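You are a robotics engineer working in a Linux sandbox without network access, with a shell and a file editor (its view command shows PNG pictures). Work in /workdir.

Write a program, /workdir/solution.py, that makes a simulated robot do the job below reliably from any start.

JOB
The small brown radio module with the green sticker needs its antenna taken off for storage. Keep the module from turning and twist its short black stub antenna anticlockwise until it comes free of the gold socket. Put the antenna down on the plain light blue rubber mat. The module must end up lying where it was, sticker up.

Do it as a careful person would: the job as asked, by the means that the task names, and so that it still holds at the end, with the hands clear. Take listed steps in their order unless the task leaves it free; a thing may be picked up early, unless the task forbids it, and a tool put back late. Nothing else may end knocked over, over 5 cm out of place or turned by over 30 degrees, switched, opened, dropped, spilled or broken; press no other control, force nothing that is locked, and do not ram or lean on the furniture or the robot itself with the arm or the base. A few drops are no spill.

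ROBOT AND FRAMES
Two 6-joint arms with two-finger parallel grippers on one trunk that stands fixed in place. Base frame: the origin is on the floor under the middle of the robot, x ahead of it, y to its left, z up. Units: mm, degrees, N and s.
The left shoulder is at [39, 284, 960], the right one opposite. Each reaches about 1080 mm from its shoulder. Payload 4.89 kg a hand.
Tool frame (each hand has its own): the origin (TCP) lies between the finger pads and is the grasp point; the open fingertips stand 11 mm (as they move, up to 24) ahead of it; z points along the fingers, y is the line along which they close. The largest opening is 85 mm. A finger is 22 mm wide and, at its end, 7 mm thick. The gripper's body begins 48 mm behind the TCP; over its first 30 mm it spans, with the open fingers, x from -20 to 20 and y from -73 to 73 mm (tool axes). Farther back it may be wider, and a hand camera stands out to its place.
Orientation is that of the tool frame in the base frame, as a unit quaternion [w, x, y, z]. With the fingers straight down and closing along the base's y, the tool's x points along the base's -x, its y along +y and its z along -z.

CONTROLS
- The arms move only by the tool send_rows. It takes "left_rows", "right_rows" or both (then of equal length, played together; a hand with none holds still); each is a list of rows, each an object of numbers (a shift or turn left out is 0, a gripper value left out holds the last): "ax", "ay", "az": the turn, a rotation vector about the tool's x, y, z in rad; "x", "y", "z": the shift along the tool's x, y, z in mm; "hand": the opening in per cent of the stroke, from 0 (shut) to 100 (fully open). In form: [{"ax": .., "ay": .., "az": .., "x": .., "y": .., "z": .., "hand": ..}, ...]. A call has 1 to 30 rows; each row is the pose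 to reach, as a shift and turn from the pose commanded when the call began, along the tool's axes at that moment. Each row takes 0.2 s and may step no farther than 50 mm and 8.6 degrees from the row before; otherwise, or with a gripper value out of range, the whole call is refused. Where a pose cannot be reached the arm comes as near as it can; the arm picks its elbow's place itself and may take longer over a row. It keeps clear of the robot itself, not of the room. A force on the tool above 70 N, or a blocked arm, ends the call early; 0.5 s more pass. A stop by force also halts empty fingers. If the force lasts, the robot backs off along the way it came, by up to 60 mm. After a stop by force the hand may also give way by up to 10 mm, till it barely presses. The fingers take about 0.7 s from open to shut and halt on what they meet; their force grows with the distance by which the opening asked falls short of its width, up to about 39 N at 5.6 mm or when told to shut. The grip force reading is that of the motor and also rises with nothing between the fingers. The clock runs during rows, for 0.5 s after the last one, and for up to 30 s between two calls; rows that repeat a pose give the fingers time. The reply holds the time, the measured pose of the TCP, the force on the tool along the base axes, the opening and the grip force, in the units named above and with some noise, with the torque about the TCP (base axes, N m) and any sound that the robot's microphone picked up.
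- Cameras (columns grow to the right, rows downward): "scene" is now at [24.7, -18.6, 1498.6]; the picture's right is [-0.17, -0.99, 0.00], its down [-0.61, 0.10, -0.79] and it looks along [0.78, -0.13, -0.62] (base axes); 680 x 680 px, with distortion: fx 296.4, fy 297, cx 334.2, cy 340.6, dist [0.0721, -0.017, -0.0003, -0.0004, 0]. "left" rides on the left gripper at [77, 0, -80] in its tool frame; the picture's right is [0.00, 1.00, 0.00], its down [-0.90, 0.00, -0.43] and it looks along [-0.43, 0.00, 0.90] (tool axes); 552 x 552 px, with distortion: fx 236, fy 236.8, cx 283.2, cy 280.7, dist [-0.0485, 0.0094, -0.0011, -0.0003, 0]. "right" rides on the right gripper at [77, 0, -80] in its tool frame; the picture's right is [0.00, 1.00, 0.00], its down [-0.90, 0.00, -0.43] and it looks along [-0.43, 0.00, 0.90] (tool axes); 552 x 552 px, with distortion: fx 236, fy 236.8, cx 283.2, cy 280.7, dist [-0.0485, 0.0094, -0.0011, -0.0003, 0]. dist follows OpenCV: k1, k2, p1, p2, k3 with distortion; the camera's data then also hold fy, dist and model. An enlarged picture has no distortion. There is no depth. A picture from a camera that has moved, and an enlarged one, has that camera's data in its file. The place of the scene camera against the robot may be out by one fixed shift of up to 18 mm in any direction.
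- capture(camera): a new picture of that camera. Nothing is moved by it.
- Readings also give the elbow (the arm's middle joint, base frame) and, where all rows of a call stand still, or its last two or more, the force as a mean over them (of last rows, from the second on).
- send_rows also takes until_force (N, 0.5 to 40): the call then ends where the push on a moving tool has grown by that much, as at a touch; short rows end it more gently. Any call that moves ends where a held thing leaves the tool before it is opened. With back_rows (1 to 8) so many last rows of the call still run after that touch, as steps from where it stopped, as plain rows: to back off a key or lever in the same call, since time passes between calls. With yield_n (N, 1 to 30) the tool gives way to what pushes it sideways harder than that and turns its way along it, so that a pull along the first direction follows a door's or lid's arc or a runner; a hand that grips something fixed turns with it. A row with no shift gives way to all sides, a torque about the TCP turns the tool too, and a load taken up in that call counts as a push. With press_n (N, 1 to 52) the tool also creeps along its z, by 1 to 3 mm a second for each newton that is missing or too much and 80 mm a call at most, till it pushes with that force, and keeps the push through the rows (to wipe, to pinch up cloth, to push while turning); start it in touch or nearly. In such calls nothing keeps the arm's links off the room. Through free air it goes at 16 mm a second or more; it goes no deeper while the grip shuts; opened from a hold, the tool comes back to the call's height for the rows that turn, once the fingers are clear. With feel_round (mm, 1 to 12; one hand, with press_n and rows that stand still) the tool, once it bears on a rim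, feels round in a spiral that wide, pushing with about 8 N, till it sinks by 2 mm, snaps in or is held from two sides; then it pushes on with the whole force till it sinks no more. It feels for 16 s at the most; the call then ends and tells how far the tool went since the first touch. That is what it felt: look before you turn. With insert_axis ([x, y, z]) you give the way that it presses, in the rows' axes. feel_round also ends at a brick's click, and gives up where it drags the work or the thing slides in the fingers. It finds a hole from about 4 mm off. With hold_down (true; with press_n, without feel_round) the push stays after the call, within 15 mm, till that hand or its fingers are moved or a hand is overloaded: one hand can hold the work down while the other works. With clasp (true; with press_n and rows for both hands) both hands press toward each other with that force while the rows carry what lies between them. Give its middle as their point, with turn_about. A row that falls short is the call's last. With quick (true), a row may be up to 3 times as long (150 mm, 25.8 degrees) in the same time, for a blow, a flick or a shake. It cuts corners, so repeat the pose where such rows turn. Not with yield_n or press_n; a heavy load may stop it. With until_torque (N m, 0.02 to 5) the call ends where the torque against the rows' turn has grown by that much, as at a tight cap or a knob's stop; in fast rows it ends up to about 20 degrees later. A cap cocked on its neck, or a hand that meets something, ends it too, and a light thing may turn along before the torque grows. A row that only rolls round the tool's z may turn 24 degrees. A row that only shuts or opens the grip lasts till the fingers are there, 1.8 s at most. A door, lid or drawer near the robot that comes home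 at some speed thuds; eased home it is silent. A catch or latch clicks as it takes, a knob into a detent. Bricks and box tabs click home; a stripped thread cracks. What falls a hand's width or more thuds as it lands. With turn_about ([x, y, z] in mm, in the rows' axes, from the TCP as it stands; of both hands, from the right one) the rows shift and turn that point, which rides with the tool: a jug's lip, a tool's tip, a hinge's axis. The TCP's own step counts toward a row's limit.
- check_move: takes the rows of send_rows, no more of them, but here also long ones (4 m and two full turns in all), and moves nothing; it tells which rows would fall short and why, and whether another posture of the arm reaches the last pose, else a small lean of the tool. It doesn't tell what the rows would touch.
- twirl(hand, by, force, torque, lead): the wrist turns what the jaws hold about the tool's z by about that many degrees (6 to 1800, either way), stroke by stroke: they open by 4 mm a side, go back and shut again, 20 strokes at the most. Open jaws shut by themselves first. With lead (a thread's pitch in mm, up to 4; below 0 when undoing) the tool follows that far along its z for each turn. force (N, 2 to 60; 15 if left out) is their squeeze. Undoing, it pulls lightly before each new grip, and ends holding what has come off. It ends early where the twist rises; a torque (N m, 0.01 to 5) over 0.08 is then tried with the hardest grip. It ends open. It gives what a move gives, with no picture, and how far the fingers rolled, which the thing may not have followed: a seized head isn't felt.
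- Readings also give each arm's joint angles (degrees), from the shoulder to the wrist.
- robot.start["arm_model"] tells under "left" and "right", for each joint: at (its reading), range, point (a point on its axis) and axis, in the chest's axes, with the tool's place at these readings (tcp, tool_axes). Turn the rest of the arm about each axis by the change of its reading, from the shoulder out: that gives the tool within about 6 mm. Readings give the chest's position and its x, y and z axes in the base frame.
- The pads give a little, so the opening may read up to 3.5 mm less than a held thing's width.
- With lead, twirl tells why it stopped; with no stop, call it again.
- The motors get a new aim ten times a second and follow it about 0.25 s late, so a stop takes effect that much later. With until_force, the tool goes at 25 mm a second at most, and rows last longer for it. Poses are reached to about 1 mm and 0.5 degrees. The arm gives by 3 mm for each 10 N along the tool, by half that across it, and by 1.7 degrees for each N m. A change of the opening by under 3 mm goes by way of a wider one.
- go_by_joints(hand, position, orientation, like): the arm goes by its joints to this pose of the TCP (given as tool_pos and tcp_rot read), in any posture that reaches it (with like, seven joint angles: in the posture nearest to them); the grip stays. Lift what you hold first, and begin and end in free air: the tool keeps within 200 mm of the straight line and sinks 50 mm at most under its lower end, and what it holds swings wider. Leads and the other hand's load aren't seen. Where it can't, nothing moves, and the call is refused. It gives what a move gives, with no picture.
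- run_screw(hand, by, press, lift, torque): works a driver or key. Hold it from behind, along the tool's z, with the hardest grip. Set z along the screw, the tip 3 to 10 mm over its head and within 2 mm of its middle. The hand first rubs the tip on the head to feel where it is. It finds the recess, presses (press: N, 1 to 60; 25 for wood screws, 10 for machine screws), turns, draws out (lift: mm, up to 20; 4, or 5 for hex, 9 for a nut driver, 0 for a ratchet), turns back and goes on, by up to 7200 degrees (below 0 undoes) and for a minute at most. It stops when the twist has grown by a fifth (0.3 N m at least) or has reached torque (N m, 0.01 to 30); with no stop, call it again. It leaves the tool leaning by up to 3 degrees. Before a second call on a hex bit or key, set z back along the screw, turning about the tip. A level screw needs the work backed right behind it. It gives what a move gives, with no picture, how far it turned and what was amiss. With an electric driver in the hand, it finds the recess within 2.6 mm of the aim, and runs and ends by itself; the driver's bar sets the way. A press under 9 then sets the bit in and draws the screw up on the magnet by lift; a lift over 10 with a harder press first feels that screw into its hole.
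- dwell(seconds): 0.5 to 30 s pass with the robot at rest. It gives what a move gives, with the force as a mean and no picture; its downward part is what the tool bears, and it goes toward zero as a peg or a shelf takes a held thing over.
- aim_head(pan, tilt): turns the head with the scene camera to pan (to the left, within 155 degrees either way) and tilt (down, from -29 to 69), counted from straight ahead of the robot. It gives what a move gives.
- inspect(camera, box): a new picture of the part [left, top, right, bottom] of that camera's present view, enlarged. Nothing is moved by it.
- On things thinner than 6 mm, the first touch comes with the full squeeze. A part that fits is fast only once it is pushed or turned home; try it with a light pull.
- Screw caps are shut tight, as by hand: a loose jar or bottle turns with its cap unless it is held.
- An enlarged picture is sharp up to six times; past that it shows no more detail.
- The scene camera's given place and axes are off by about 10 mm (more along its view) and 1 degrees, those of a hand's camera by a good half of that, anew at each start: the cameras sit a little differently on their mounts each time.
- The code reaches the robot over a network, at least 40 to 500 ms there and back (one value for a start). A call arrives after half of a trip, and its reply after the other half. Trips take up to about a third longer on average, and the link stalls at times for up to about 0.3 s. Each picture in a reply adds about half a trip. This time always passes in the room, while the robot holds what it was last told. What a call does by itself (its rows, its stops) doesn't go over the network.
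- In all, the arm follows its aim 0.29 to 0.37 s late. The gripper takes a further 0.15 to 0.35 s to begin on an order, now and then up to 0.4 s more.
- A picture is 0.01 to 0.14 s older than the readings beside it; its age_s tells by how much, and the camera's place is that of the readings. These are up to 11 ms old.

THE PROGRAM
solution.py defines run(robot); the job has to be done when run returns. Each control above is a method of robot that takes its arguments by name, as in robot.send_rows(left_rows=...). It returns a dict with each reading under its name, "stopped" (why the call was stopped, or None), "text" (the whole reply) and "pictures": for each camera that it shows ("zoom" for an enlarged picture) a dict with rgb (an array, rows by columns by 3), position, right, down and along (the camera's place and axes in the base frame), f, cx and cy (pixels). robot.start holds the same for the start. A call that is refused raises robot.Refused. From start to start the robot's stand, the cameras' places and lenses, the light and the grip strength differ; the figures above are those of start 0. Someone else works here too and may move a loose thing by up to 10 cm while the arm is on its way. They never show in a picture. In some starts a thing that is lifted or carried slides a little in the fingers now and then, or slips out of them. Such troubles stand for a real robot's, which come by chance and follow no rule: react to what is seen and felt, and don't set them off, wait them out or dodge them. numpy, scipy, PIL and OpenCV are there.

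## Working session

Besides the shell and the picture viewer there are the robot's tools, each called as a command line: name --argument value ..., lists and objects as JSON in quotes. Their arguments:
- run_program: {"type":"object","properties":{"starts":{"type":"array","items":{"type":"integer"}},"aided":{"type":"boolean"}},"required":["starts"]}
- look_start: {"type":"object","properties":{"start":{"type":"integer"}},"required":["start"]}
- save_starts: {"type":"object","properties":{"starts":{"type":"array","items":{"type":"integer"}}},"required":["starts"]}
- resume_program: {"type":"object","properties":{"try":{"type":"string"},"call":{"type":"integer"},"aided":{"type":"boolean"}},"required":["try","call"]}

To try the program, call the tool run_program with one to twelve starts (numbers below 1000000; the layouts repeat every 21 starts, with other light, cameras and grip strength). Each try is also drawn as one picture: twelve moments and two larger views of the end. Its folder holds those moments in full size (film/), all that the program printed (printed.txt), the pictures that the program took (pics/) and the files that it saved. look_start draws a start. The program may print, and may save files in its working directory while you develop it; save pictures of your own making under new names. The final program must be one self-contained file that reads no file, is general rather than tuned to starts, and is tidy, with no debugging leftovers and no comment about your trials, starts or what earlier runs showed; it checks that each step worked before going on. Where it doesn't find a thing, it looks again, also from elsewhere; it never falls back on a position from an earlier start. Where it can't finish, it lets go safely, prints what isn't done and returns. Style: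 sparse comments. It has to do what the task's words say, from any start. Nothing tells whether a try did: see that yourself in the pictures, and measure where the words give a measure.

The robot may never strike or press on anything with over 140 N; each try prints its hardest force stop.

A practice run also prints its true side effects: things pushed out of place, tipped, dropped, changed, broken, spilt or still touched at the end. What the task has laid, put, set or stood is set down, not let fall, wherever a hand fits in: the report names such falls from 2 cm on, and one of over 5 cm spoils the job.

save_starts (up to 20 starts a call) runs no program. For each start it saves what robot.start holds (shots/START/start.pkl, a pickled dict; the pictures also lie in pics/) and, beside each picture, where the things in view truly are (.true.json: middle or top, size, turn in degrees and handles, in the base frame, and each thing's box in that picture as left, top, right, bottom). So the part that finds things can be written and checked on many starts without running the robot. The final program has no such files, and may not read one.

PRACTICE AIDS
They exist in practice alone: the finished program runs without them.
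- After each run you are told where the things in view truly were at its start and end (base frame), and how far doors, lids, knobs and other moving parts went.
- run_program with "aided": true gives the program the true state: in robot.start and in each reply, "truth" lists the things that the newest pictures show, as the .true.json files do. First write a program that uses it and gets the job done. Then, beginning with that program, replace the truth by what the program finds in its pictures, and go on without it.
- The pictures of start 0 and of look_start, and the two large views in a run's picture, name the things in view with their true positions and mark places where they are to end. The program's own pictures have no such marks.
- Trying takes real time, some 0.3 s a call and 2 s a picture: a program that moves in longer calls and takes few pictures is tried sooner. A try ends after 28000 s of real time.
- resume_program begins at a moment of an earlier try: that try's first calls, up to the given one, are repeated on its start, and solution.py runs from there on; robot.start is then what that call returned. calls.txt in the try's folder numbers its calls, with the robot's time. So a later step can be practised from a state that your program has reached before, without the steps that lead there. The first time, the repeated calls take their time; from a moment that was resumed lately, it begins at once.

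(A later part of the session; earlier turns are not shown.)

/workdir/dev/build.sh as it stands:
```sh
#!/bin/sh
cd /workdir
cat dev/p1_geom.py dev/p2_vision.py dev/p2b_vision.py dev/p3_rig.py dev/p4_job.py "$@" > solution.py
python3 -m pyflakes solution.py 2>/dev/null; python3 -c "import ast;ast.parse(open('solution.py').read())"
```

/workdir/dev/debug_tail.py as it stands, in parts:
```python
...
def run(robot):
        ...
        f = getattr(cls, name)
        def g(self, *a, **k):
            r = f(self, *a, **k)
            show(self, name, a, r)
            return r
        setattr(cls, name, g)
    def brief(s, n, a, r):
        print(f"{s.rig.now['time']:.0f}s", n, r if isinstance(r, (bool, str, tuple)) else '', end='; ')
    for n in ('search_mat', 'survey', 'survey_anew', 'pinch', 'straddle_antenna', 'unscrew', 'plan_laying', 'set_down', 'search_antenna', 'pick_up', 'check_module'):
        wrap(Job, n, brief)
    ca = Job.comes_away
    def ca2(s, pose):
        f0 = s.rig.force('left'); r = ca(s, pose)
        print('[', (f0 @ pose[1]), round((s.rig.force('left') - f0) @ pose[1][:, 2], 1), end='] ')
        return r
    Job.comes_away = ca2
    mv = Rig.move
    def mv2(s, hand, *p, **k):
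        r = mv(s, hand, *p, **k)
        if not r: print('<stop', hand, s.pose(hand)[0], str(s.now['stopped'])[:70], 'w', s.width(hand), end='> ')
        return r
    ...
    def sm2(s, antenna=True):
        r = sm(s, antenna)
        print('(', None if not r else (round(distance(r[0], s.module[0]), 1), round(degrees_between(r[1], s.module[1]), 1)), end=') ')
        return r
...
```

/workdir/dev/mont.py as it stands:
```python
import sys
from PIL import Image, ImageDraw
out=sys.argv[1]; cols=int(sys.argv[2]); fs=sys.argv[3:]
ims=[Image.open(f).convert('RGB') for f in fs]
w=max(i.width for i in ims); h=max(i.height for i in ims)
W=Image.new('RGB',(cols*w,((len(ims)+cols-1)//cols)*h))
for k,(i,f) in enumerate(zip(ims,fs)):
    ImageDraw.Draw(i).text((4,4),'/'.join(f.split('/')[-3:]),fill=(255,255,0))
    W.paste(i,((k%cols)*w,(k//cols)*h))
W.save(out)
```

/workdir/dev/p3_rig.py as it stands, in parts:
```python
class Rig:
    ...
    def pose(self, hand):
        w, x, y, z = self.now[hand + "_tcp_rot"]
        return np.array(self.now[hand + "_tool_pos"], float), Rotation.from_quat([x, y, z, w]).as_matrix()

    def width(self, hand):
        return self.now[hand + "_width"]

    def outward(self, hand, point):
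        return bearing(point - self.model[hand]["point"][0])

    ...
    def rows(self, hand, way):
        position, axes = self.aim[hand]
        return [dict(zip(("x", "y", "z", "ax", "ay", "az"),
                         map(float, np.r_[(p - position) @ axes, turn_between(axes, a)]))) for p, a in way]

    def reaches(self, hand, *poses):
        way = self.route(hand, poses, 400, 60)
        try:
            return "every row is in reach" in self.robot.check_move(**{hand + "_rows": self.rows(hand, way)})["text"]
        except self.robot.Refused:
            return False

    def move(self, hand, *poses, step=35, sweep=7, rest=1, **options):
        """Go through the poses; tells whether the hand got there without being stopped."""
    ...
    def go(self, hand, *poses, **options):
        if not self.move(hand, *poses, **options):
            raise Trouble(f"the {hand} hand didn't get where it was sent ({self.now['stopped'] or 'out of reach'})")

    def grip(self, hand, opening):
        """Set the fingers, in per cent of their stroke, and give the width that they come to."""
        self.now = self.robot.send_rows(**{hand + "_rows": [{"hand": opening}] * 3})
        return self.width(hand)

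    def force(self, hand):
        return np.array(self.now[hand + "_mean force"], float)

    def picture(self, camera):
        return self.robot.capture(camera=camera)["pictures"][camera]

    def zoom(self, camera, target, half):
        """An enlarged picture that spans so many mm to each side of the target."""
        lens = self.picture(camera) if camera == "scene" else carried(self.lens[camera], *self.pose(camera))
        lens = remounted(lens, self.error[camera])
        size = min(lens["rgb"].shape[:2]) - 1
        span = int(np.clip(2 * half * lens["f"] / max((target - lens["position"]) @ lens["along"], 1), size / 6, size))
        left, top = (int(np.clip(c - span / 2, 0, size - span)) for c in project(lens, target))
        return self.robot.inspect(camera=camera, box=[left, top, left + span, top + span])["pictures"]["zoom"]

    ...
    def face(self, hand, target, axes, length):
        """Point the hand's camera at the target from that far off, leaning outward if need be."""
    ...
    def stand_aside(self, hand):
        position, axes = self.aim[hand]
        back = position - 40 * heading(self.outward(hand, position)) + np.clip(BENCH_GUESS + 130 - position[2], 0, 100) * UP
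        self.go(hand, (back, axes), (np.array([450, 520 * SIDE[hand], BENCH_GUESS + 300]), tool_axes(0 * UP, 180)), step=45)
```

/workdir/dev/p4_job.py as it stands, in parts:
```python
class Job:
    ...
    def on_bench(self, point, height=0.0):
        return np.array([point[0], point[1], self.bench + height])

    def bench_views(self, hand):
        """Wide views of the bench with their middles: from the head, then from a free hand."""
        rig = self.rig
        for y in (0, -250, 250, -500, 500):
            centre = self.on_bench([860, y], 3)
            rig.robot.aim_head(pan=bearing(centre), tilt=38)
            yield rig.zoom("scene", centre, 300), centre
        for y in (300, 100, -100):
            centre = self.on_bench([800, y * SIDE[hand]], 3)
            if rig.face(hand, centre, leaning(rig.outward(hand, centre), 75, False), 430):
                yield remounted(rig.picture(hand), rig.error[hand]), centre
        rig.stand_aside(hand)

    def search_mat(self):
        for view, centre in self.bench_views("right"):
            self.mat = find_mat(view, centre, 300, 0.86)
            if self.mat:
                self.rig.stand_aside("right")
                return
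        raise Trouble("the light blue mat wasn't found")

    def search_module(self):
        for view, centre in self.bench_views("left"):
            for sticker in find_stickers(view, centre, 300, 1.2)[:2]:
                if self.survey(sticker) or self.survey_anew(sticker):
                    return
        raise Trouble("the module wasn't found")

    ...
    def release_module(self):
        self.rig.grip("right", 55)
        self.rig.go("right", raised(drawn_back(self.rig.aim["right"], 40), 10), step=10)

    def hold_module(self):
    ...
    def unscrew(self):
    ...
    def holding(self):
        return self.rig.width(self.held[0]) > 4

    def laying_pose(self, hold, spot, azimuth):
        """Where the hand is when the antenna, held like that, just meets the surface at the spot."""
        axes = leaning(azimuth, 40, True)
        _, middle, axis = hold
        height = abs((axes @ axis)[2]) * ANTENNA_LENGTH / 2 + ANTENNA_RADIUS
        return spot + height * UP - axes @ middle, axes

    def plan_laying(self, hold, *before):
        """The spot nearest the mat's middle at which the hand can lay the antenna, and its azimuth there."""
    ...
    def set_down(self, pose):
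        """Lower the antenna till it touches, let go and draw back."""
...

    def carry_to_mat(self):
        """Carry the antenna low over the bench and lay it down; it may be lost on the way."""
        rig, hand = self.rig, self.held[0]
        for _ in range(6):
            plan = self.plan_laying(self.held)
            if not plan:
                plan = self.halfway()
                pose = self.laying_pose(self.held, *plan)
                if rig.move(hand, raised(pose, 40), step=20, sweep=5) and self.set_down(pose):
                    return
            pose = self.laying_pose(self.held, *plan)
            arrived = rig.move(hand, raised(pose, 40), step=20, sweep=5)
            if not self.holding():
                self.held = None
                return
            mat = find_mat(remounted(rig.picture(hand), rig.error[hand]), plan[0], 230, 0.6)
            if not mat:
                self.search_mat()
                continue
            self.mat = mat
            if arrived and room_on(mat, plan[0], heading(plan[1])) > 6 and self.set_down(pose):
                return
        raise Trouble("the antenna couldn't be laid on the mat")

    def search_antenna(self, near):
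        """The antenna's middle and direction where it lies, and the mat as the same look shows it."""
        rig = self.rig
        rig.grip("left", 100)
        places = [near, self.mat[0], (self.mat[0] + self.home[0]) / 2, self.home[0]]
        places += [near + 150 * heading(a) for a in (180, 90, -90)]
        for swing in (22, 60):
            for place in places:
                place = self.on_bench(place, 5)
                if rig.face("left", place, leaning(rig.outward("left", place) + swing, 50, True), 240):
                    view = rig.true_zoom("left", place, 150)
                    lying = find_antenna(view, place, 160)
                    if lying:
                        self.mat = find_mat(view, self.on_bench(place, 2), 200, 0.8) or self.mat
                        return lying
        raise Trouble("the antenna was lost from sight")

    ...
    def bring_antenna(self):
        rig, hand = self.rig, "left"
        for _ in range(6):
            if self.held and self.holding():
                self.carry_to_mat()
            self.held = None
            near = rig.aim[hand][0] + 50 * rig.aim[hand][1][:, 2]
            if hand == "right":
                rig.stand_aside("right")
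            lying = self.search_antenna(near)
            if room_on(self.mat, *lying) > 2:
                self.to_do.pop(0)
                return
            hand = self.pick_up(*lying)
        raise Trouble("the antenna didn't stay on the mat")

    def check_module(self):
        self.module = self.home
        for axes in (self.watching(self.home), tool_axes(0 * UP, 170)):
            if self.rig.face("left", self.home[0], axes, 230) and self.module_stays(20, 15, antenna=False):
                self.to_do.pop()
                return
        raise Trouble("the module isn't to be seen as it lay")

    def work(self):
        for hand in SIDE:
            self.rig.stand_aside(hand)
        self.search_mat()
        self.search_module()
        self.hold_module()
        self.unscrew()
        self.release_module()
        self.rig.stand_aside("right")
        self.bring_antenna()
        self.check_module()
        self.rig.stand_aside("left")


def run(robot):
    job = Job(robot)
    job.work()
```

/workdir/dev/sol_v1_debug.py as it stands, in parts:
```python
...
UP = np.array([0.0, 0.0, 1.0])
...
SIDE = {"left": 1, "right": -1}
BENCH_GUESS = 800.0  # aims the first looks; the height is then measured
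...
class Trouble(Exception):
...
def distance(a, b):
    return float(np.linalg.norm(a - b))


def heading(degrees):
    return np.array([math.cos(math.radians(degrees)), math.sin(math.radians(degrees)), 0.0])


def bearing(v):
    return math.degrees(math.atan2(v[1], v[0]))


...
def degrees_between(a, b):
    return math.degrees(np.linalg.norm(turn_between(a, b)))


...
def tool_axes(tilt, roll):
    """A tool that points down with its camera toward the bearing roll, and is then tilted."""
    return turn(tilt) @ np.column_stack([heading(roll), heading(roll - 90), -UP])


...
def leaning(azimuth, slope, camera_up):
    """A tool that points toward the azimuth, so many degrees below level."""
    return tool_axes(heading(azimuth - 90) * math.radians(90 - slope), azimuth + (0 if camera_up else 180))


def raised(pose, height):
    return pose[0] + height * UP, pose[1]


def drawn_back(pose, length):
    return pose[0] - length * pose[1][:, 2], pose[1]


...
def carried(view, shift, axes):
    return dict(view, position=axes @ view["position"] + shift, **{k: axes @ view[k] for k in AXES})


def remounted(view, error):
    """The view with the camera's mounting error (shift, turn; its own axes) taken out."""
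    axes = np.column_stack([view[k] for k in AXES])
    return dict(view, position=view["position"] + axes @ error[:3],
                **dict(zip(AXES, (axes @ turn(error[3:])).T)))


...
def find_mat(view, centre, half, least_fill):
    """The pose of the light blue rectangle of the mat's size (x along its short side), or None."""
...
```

View /tmp/m.png

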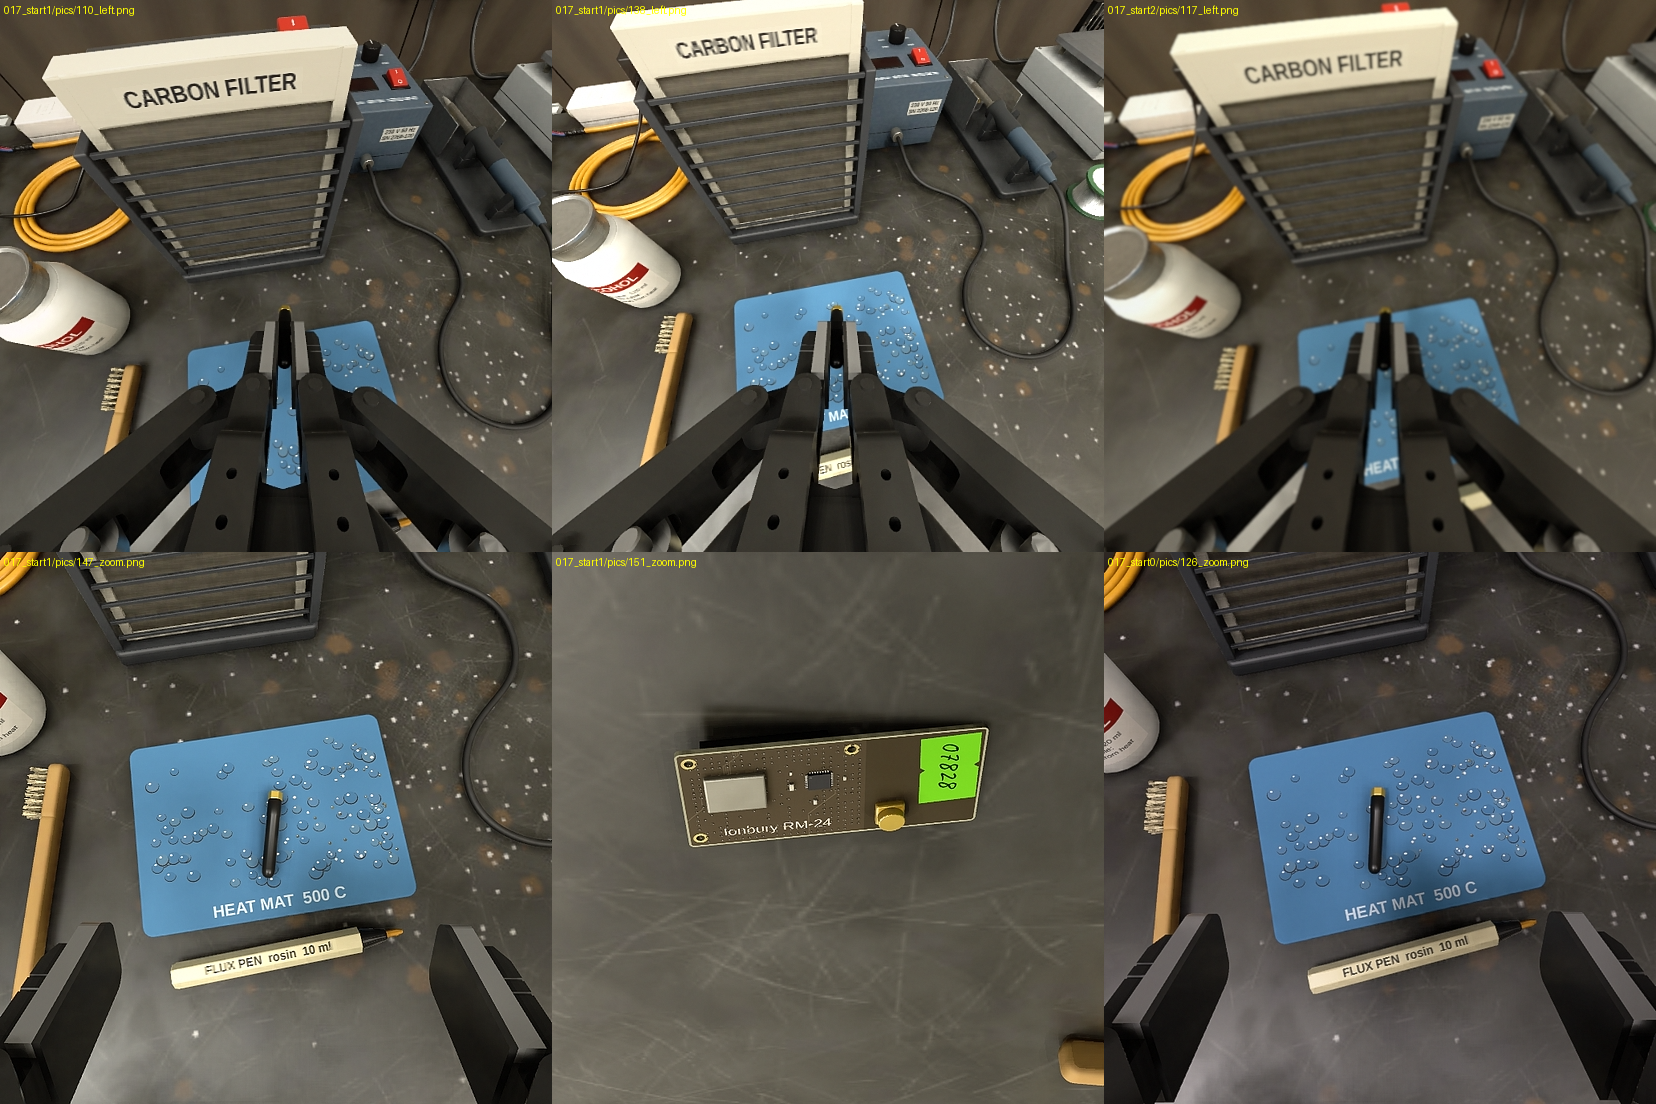

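```bash
cd /workdir && python3 - <<'EOF'
s=open('dev/p4_job.py').read()
a=s.index('    def bench_views('); b=s.index('    def search_module(')
s=s[:a]+'''    def bench_views(self, hand):
        """Wide views of the bench with their middles: from the head, then from the hand if one is free."""
        rig = self.rig
        for y in (0, -250, 250, -500, 500):
            centre = self.on_bench([860, y], 3)
            rig.robot.aim_head(pan=bearing(centre), tilt=38)
            yield rig.zoom("scene", centre, 300), centre
        for y in (300, 100, -100) if hand else ():
            centre = self.on_bench([800, y * SIDE[hand]], 3)
            if rig.face(hand, centre, leaning(rig.outward(hand, centre), 75, False), 430):
                yield rig.true_picture(hand), centre

    def search_mat(self, hand):
        for view, centre in self.bench_views(hand):
            mat = find_mat(view, centre, 300, 0.86)
            if mat:
                self.mat = mat
                return
        raise Trouble("the light blue mat wasn't found")

'''+s[b:]
a=s.index('    def carry_to_mat('); b=s.index('    def search_antenna(')
s=s[:a]+'''    def carry(self, spot, azimuth):
        """Bring the antenna over the spot, low above the bench; tells whether it is still held."""
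        arrived = self.rig.move(self.held[0], raised(self.laying_pose(self.held, spot, azimuth), 40), step=20, sweep=5)
        if self.holding() and not arrived:
            raise Trouble("the hand was stopped on its way with the antenna")
        return self.holding()

    def approach_mat(self):
        """Carry the antenna to where the hand's camera shows the mat as it lies now."""
        rig, hand = self.rig, self.held[0]
        for _ in range(2):
            centre = self.on_bench(self.mat[0], 2)
            _, azimuth = self.plan_laying(self.held) or (None, rig.outward(hand, centre) + 20 * SIDE[hand])
            for short in (90, 140, 190):
                spot = centre - short * heading(azimuth)
                if rig.reaches(hand, raised(self.laying_pose(self.held, spot, azimuth), 40)):
                    if not self.carry(spot, azimuth):
                        return False
                    mat = find_mat(rig.true_picture(hand), centre, 230, 0.75)
                    if mat:
                        self.mat = mat
                        return True
            self.search_mat(None)
        raise Trouble("the mat isn't to be seen from the hand")

    def lay_on_mat(self):
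        if self.approach_mat():
            plan = self.plan_laying(self.held)
            if not plan:
                raise Trouble("the mat is out of reach")
            if self.carry(*plan) and not self.set_down(self.laying_pose(self.held, *plan)):
                raise Trouble("something is in the way on the mat")

'''+s[b:]
s=s.replace("self.carry_to_mat()","self.lay_on_mat()")
a=s.index('    def work(')
s=s[:a]+'''    def work(self):
        for hand in SIDE:
            self.rig.stand_aside(hand)
        self.search_mat("right")
        self.rig.stand_aside("right")
        self.search_module()
        self.hold_module()
        self.unscrew()
        self.release_module()
        self.rig.stand_aside("right")
        self.bring_antenna()
        self.check_module()
        self.rig.stand_aside("left")

    def let_go(self):
        """Free the module, set down the antenna if it is held, and take the hands away."""
        rig = self.rig
        for hand in ("right", "left"):
            try:
                if self.held and self.held[0] == hand and self.holding():
                    spot = self.on_bench(self.home[0] - 70 * self.home[1][:, 1])
                    azimuth = rig.outward(hand, spot) + 30 * SIDE[hand]
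                    if self.carry(spot, azimuth):
                        self.set_down(self.laying_pose(self.held, spot, azimuth))
                rig.grip(hand, min(100, rig.width(hand) / 0.85 + 18))
                rig.move(hand, drawn_back(rig.aim[hand], 40), step=10)
                rig.stand_aside(hand)
            except (Trouble, rig.robot.Refused) as trouble:
                print(f"The {hand} hand isn't clear: {trouble}.")


def run(robot):
    job = Job(robot)
    try:
        job.work()
    except (Trouble, robot.Refused) as trouble:
        print(f"Stopped: {trouble}.")
        job.let_go()
    print("Not done: " + "; ".join(job.to_do) + "." if job.to_do else "Done.")
'''
open('dev/p4_job.py','w').write(s)
s=open('dev/p3_rig.py').read()
s=s.replace('''    def picture(self, camera):
        return self.robot.capture(camera=camera)["pictures"][camera]
''','''    def true_picture(self, camera):
        return remounted(self.robot.capture(camera=camera)["pictures"][camera], self.error[camera])
''')
s=s.replace('''        lens = self.picture(camera) if camera == "scene" else carried(self.lens[camera], *self.pose(camera))
        lens = remounted(lens, self.error[camera])
''','''        if camera in SIDE:
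            lens = remounted(carried(self.lens[camera], *self.pose(camera)), self.error[camera])
        else:
            lens = self.true_picture(camera)
''')
s=s.replace("> 1.8:","> 1.3:")
s=s.replace('''        position, axes = self.aim[hand]
        back = position - 40 * heading(self.outward(hand, position)) + np.clip(BENCH_GUESS + 130 - position[2], 0, 100) * UP
        self.go(hand, (back, axes), (np.array([450, 520 * SIDE[hand], BENCH_GUESS + 300]), tool_axes(0 * UP, 180)), step=45)
''','''        position, axes = self.aim[hand]
        aside = np.array([450, 520 * SIDE[hand], BENCH_GUESS + 300])
        if distance(position, aside) > 20:
            back = position - 40 * heading(self.outward(hand, position))
            self.go(hand, raised((back, axes), np.clip(BENCH_GUESS + 130 - back[2], 0, 100)),
                    (aside, tool_axes(0 * UP, 180)), step=45)
''')
open('dev/p3_rig.py','w').write(s)
s=open('dev/debug_tail.py').read()
s=s.replace("(round(distance(r[0], s.module[0]), 1), round(degrees_between(r[1], s.module[1]), 1)), end=') ')","r[0]-s.module[0], r and round(degrees_between(r[1], s.module[1]), 1), end=') ')")
s=s.replace("print('[', (f0 @ pose[1]), round((s.rig.force('left') - f0) @ pose[1][:, 2], 1), end='] ')","print(round(np.linalg.norm((f0 @ pose[1])[:2])), round((s.rig.force('left') - f0) @ pose[1][:, 2], 1), sep='/', end=' ')")
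s=s.replace("'straddle_antenna', 'unscrew', 'plan_laying', 'set_down'","'unscrew', 'approach_mat', 'set_down'").replace("'search_mat', ","")
s=s.replace("str(s.now['stopped'])[:70]","str(s.now['stopped']).split(':')[-1][:60].replace('the force on the tool changed by as much as was asked','F')")
open('dev/debug_tail.py','w').write(s)
EOF
dev/build.sh dev/debug_tail.py
```

```text
(no output)
```

run_program --starts '[3,4,5,6,7,8,9,10,11,12]'

```text
start 3: the program ran to its end; ended at 220 s after 103 calls; force stops 0; side effects: none; picture: runs/018_start3/film.png
truly, at the start (base frame, mm): radio module middle [791.0, 80.0, 805.0], turned 0.0 degrees; stub antenna middle [807.0, 71.0, 832.0], turned 0.0 degrees; blue repair board middle [790.0, -400.0, 801.0], turned -90.0 degrees
truly, at the end (base frame, mm): radio module middle [791.0, 79.0, 805.0], turned 1.0 degrees
truly, parts that move: soldering station switch turns from -12 (shut) to 12 (open) degrees: -12 at the start, -12 to -12 on the way, -12 at the end
32s survey True; ( [-0.1 -0.2 -0.2] 0.3) <stop right [759.4  78.9 822.8]  F; the  w 46.9> ( [ 0. -0.  0.] 0.0) ( [ 0.6 -1.  -0.5] 1.3) 54s pinch True; ( [0.  0.6 0.6] 0.5) 5/4.8 5/4.1 4/4.3 4/5.3 5/3.5 3/5.3 4/-0.4 168s unscrew ; 188s approach_mat True; <stop left [ 925.5 -164.5  837.8]  F; the  w 8.0> 202s set_down True; 207s search_antenna (array([ 938.9, -165.8,  804.8]), array([ 1. , -0.2,  0. ])); ( [ 0.7 -0.1 -0.2] 0.9) 213s check_module ; Done.

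start 4: the program ran to its end; ended at 208 s after 101 calls; force stops 0; side effects: none; picture: runs/018_start4/film.png
truly, at the start (base frame, mm): radio module middle [741.0, 180.0, 805.0], turned 0.0 degrees; blue repair board middle [740.0, -300.0, 801.0], turned -90.0 degrees; flux pen middle [826.0, -86.0, 806.0], turned -88.0 degrees; stub antenna middle [757.0, 171.0, 832.0], turned 0.0 degrees; blue heat mat middle [900.0, -85.0, 801.0], turned -90.0 degrees; soldering iron cord middle [957.0, -253.0, 807.0]; flux brush middle [881.0, 46.0, 806.0], turned -10.0 degrees; coin cell marked A middle [865.0, 600.0, 802.0], turned 30.0 degrees; purple pasted board middle [915.0, -410.0, 801.0], turned -78.0 degrees; clogged fume filter middle [1029.0, -72.0, 882.0], turned -90.0 degrees; mini USB plug middle [996.0, 374.0, 811.0], turned -178.0 degrees; dark red radio development board middle [998.0, 304.0, 808.0], turned 2.0 degrees; fume fan middle [1050.0, -72.0, 869.0], turned -90.0 degrees
truly, at the end (base frame, mm): radio module middle [741.0, 180.0, 805.0], turned -1.0 degrees
truly, parts that move: soldering station switch turns from -12 (shut) to 12 (open) degrees: -12 at the start, -12 to -12 on the way, -12 at the end
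30s survey True; ( [-0.  -0.3 -0.3] 0.3) <stop right [708.1 180.9 822.9]  F; the  w 47.3> ( [-0.  -0.2 -0.1] 0.1) ( [ 0.7 -0.4 -0.6] 1.7) 51s pinch True; ( [0.1 1.1 1.6] 0.7) 3/3.5 3/3.7 3/4.2 3/3.2 2/5.4 2/3.9 3/0.2 156s unscrew ; 177s approach_mat True; <stop left [879.1 -79.  836.2]  F; the  w 7.8> 191s set_down True; 196s search_antenna (array([892.7, -79.5, 803.8]), array([ 1. , -0.2,  0. ])); ( [0.6 0.6 0.1] 0.7) 202s check_module ; Done.

start 5: the program ran to its end; ended at 182 s after 105 calls; force stops 0; side effects: none; picture: runs/018_start5/film.png
truly, at the start (base frame, mm): radio module middle [791.0, 130.0, 805.0], turned 0.0 degrees; stub antenna middle [807.0, 121.0, 832.0], turned 0.0 degrees; blue repair board middle [790.0, -350.0, 801.0], turned -90.0 degrees; coin cell marked C middle [915.0, 478.0, 802.0], turned 30.0 degrees; coin cell marked B middle [903.0, 514.0, 802.0], turned 30.0 degrees; flux pen middle [876.0, -136.0, 806.0], turned -88.0 degrees; coin cell marked A middle [915.0, 550.0, 802.0], turned 30.0 degrees
truly, at the end (base frame, mm): radio module middle [791.0, 130.0, 805.0], turned 0.0 degrees
truly, parts that move: soldering station switch turns from -12 (shut) to 12 (open) degrees: -12 at the start, -12 to -12 on the way, -12 at the end
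27s survey True; ( [ 0.  -0.2 -0.1] 0.3) <stop right [757.5 129.9 823.1]  F; the  w 47.5> ( [-0.  -0.1 -0.1] 0.0) ( [ 0.2 -0.6 -0.6] 0.6) 45s pinch True; ( [-0.   0.8  1. ] 0.8) 4/3.8 1/5.3 3/4.0 3/3.9 2/3.6 3/4.0 1/-0.2 138s unscrew ; 155s approach_mat True; <stop left [ 930.2 -131.6  836.1]  F; the  w 7.9> 166s set_down True; 170s search_antenna (array([ 944.6, -133.6,  803.8]), array([ 1. , -0.2,  0. ])); ( [ 0.2  0.3 -0.2] 0.1) 177s check_module ; Done.

start 6: the program ran to its end; ended at 177 s after 112 calls; force stops 0; side effects: none; picture: runs/018_start6/film.png
truly, at the start (base frame, mm): radio module middle [791.0, 80.0, 805.0], turned 0.0 degrees; stub antenna middle [807.0, 71.0, 832.0], turned 0.0 degrees; blue repair board middle [790.0, -400.0, 801.0], turned -90.0 degrees; flux pen middle [876.0, -185.0, 806.0], turned -88.0 degrees
truly, at the end (base frame, mm): radio module middle [791.0, 80.0, 805.0], turned 0.0 degrees
truly, parts that move: fume fan switch turns from -12 (shut) to 12 (open) degrees: -12 at the start, -12 to -12 on the way, -12 at the end; inner whip antenna turns from 0 (shut) to 90 (open) degrees: 87.9 at the start, 87.9 to 87.9 on the way, 87.9 at the end; inner antenna swivel turns from 0 (shut) to 100 (open) degrees: -0 at the start, -0 to -0 on the way, -0 at the end; soldering station switch turns from -12 (shut) to 12 (open) degrees: -12 at the start, -12 to -12 on the way, -12 at the end
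27s survey True; ( [ 0.1 -0.2 -0.1] 0.1) <stop right [758.5  80.3 823. ]  F; the  w 47.1> ( [ 0.  -0.1 -0.2] 0.1) ( [ 0.1 -0.4 -0.4] 0.5) 45s pinch True; ( [-0.4  0.6  1.1] 0.7) 0/6.4 0/3.7 1/3.6 1/3.9 0/3.5 2/5.8 1/0.2 135s unscrew ; 152s approach_mat True; <stop left [ 925.1 -163.7  836.7]  F; the  w 7.9> 162s set_down True; 166s search_antenna (array([ 939. , -164.1,  804.3]), array([ 1. , -0.3,  0. ])); ( [-0.1  0.5  0. ] 0.2) 172s check_module ; Done.

start 7: the program ran to its end; ended at 184 s after 105 calls; force stops 0; side effects: none; picture: runs/018_start7/film.png
truly, at the start (base frame, mm): radio module middle [741.0, 180.0, 805.0], turned 0.0 degrees; blue repair board middle [740.0, -300.0, 801.0], turned -90.0 degrees; stub antenna middle [757.0, 171.0, 832.0], turned 0.0 degrees; flux pen middle [826.0, -86.0, 806.0], turned -88.0 degrees; purple pasted board middle [915.0, -410.0, 801.0], turned -78.0 degrees; soldering iron cord middle [957.0, -253.0, 807.0]; blue heat mat middle [900.0, -85.0, 801.0], turned -90.0 degrees
truly, at the end (base frame, mm): radio module middle [741.0, 179.0, 805.0], turned 1.0 degrees
truly, parts that move: fume fan switch turns from -12 (shut) to 12 (open) degrees: -12 at the start, -12 to -12 on the way, -12 at the end; soldering station switch turns from -12 (shut) to 12 (open) degrees: -12 at the start, -12 to -12 on the way, -12 at the end
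27s survey True; ( [ 0.1 -0.3 -0.3] 0.1) <stop right [710.3 178.7 823. ]  F; the  w 47.1> ( [ 0.  -0.2 -0.1] 0.1) ( [ 0.5 -1.  -0.4] 2.1) 46s pinch True; ( [-0.   1.   1.2] 0.5) 3/4.7 2/6.1 2/5.6 3/3.4 4/5.0 3/5.3 2/0.0 140s unscrew ; 157s approach_mat True; <stop left [881.4 -82.9 836.8]  F; the  w 7.9> 168s set_down True; 172s search_antenna (array([897.5, -86.1, 803.2]), array([ 1. , -0.2,  0. ])); ( [ 0.2 -0.5  0.1] 1.1) 178s check_module ; Done.

start 8: the program ran to its end; ended at 179 s after 106 calls; force stops 0; side effects: none; picture: runs/018_start8/film.png
truly, at the start (base frame, mm): radio module middle [791.0, 130.0, 805.0], turned 0.0 degrees; stub antenna middle [807.0, 121.0, 832.0], turned 0.0 degrees; blue repair board middle [790.0, -350.0, 801.0], turned -90.0 degrees; flux pen middle [876.0, -136.0, 806.0], turned -88.0 degrees; blue heat mat middle [950.0, -135.0, 801.0], turned -90.0 degrees
truly, at the end (base frame, mm): radio module middle [791.0, 130.0, 805.0], turned 0.0 degrees
truly, parts that move: soldering station switch turns from -12 (shut) to 12 (open) degrees: -12 at the start, -12 to -12 on the way, -12 at the end
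27s survey True; ( [ 0. -0. -0.] 0.2) <stop right [759.3 129.7 823. ]  F; the  w 47.2> ( [ 0.  -0.1 -0.1] 0.0) ( [ 0.1 -0.  -0.1] 0.1) 45s pinch True; ( [0.2 0.4 0.7] 0.3) 2/3.7 3/3.9 3/5.1 2/3.6 1/6.6 3/3.0 2/-0.1 136s unscrew ; 153s approach_mat True; <stop left [ 929.8 -130.7  836. ]  F; the  w 7.8> 164s set_down True; 168s search_antenna (array([ 942.1, -132.1,  804.8]), array([ 1. , -0.2,  0. ])); ( [0.  0.5 0. ] 0.1) 174s check_module ; Done.

start 9: the program ran to its end; ended at 236 s after 115 calls; force stops 0; side effects: none; picture: runs/018_start9/film.png
truly, at the start (base frame, mm): radio module middle [791.0, 80.0, 805.0], turned 0.0 degrees; blue repair board middle [790.0, -400.0, 801.0], turned -90.0 degrees; flux pen middle [876.0, -186.0, 806.0], turned -88.0 degrees; stub antenna middle [807.0, 71.0, 832.0], turned 0.0 degrees; purple pasted board middle [965.0, -510.0, 801.0], turned -78.0 degrees; soldering iron cord middle [1007.0, -353.0, 807.0]; blue heat mat middle [950.0, -185.0, 801.0], turned -90.0 degrees
truly, at the end (base frame, mm): radio module middle [791.0, 80.0, 805.0], turned -1.0 degrees
truly, parts that move: soldering station switch turns from -12 (shut) to 12 (open) degrees: -12 at the start, -12 to -12 on the way, -12 at the end; inner whip antenna turns from 0 (shut) to 90 (open) degrees: 87.9 at the start, 87.9 to 87.9 on the way, 87.9 at the end
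35s survey True; ( [ 0.  -0.1 -0.1] 0.1) <stop right [759.9  80.6 822.9]  F; the  w 47.3> ( [-0.   0.1  0. ] 0.0) ( [ 0.6 -0.4 -0.6] 1.5) 57s pinch True; ( [-0.   0.8  1. ] 0.3) 2/4.3 2/4.5 0/4.0 2/3.2 0/6.4 2/4.3 1/2.1 1/-0.3 182s unscrew ; 202s approach_mat True; <stop left [ 925.6 -162.8  837.5]  F; the  w 7.7> 216s set_down True; 221s search_antenna (array([ 939.8, -165.2,  804.5]), array([ 1. , -0.2,  0. ])); ( [0.4 0.8 0.1] 0.8) 229s check_module ; Done.

start 10: the program ran to its end; ended at 197 s after 106 calls; force stops 0; side effects: none; picture: runs/018_start10/film.png
truly, at the start (base frame, mm): radio module middle [741.0, 180.0, 805.0], turned 0.0 degrees; stub antenna middle [757.0, 171.0, 832.0], turned 0.0 degrees; blue repair board middle [740.0, -300.0, 801.0], turned -90.0 degrees; flux pen middle [826.0, -86.0, 806.0], turned -88.0 degrees; blue heat mat middle [900.0, -85.0, 801.0], turned -90.0 degrees; soldering iron cord middle [957.0, -253.0, 807.0]; purple pasted board middle [915.0, -410.0, 801.0], turned -78.0 degrees; flux brush middle [881.0, 46.0, 806.0], turned -10.0 degrees; coin cell marked C middle [865.0, 528.0, 802.0], turned 30.0 degrees; dark red radio development board middle [998.0, 304.0, 808.0], turned 2.0 degrees; clogged fume filter middle [1029.0, -72.0, 882.0], turned -90.0 degrees; coin cell marked B middle [853.0, 564.0, 802.0], turned 30.0 degrees
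truly, at the end (base frame, mm): radio module middle [741.0, 179.0, 805.0], turned 1.0 degrees
truly, parts that move: soldering station switch turns from -12 (shut) to 12 (open) degrees: -12 at the start, -12 to -12 on the way, -12 at the end
30s survey True; ( [ 0.1 -0.5 -0.5] 0.6) <stop right [710.2 178.5 822.8]  F; the  w 47.1> ( [ 0.  -0.2 -0.2] 0.1) ( [ 0.6 -1.3 -0.5] 2.3) 51s pinch True; ( [-0.1  1.1  1.3] 0.9) 3/2.8 3/3.4 4/5.0 3/4.5 3/4.5 3/2.2 3/0.2 150s unscrew ; 168s approach_mat True; <stop left [877.4 -79.3 836.4]  F; the  w 8.0> 180s set_down True; 184s search_antenna (array([890.8, -80.8, 804.8]), array([ 1. , -0.2,  0. ])); ( [ 0.6 -0.5 -0.2] 1.4) 191s check_module ; Done.

start 11: the program ran to its end; ended at 206 s after 129 calls; force stops 0; side effects: none; picture: runs/018_start11/film.png
truly, at the start (base frame, mm): radio module middle [791.0, 130.0, 805.0], turned 0.0 degrees; blue repair board middle [790.0, -350.0, 801.0], turned -90.0 degrees; stub antenna middle [807.0, 121.0, 832.0], turned 0.0 degrees; flux pen middle [876.0, -136.0, 806.0], turned -88.0 degrees; mini USB plug middle [1046.0, 324.0, 811.0], turned -178.0 degrees; dark red radio development board middle [1048.0, 254.0, 808.0], turned 2.0 degrees; purple pasted board middle [965.0, -460.0, 801.0], turned -78.0 degrees; blue heat mat middle [950.0, -135.0, 801.0], turned -90.0 degrees; soldering iron cord middle [1007.0, -303.0, 807.0]
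truly, at the end (base frame, mm): radio module middle [791.0, 129.0, 805.0], turned 1.0 degrees
truly, parts that move: soldering station switch turns from -12 (shut) to 12 (open) degrees: -12 at the start, -12 to -12 on the way, -12 at the end; inner whip antenna turns from 0 (shut) to 90 (open) degrees: 87.9 at the start, 87.9 to 87.9 on the way, 87.9 at the end
27s survey True; ( [0.  0.1 0.1] 0.1) <stop right [758.1 128.8 823.3]  F; the  w 46.9> ( [-0.  -0.1 -0. ] 0.0) ( [ 0.6 -1.2 -0.6] 2.0) 46s pinch True; ( [0.  0.6 0.5] 0.3) 3/3.7 3/2.7 1/3.9 4/4.3 1/4.1 3/5.6 3/0.6 142s unscrew ; <stop left [829.5  45.7 878. ]  the held thing left the tool; the commanded pose is now the w 0.2> 154s approach_mat False; 160s search_antenna (array([838.4,  85.7, 804.9]), array([-1. , -0.3,  0. ])); <stop left [833.9  84.6 826. ]  F; the  w 23.7> 176s pick_up left; 180s approach_mat True; <stop left [ 940.1 -132.9  832.5]  F; the  w 8.1> 190s set_down True; 194s search_antenna (array([ 952.1, -135.4,  804.9]), array([-1. ,  0.2,  0. ])); ( [ 0.4 -0.7 -0.3] 1.2) 201s check_module ; Done.

start 12: the program ran to its end; ended at 239 s after 135 calls; force stops 0; side effects: none; picture: runs/018_start12/film.png
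truly, at the start (base frame, mm): radio module middle [791.0, 80.0, 805.0], turned 0.0 degrees; stub antenna middle [807.0, 71.0, 832.0], turned 0.0 degrees; blue repair board middle [790.0, -400.0, 801.0], turned -90.0 degrees; flux pen middle [876.0, -186.0, 806.0], turned -88.0 degrees
truly, at the end (base frame, mm): radio module middle [791.0, 80.0, 805.0], turned 1.0 degrees
truly, parts that move: development board RESET button slides from 0 (shut) to 1 (open) mm: -0 at the start, -0 to -0 on the way, -0 at the end; soldering station switch turns from -12 (shut) to 12 (open) degrees: -12 at the start, -12 to -12 on the way, -12 at the end
32s survey True; ( [-0.  -0.2  0. ] 0.2) <stop right [760.3  79.2 822.9]  F; the  w 47.0> ( [ 0.  -0.1 -0.2] 0.0) ( [ 0.4 -1.1 -0.7] 1.2) 54s pinch True; ( [-0.1  1.5  0.9] 0.4) 4/4.4 2/3.9 4/2.8 3/4.0 4/4.9 3/4.8 2/0.2 161s unscrew ; <stop left [826.3  10.  877.8]  the held thing left the tool; the commanded pose is now the w 0.0> 175s approach_mat False; 182s search_antenna (array([835. ,  26.7, 804.8]), array([-0.9,  0.4,  0. ])); <stop left [831.1  26.9 825.9]  F; the  w 24.5> 202s pick_up left; 208s approach_mat True; <stop left [ 936.1 -165.9  835.1]  F; the  w 7.6> 221s set_down True; 225s search_antenna (array([ 948.8, -170.1,  804.8]), array([-1. ,  0.2,  0. ])); ( [0.  0.2 0. ] 0.7) 233s check_module ; Done.
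```

```bash
cd /workdir && cp solution.py dev/sol_v2_debug.py; cat > dev/ends.py <<'EOF'
import sys,glob,cv2,numpy as np
ims=[]
for d in sys.argv[1:]:
    z=sorted(glob.glob(d+'/pics/*zoom.png'))[-2:]
    im=np.hstack([cv2.resize(cv2.imread(p),(300,300),interpolation=cv2.INTER_AREA) for p in z])
    cv2.putText(im,d.split('/')[-1],(4,14),0,0.5,(0,255,255),1); ims.append(im)
while len(ims)%3: ims.append(ims[0]*0)
cv2.imwrite('/tmp/ends.png',np.vstack([np.hstack(ims[i:i+3]) for i in range(0,len(ims),3)]))
EOF
python3 dev/ends.py runs/018_start*; python3 dev/mont.py /tmp/m.png 2 $(ls runs/018_start11/pics/*.png | tail -4 | head -2) $(ls runs/018_start12/pics/*.png | tail -4 | head -2)
```

```text
(no output)
```

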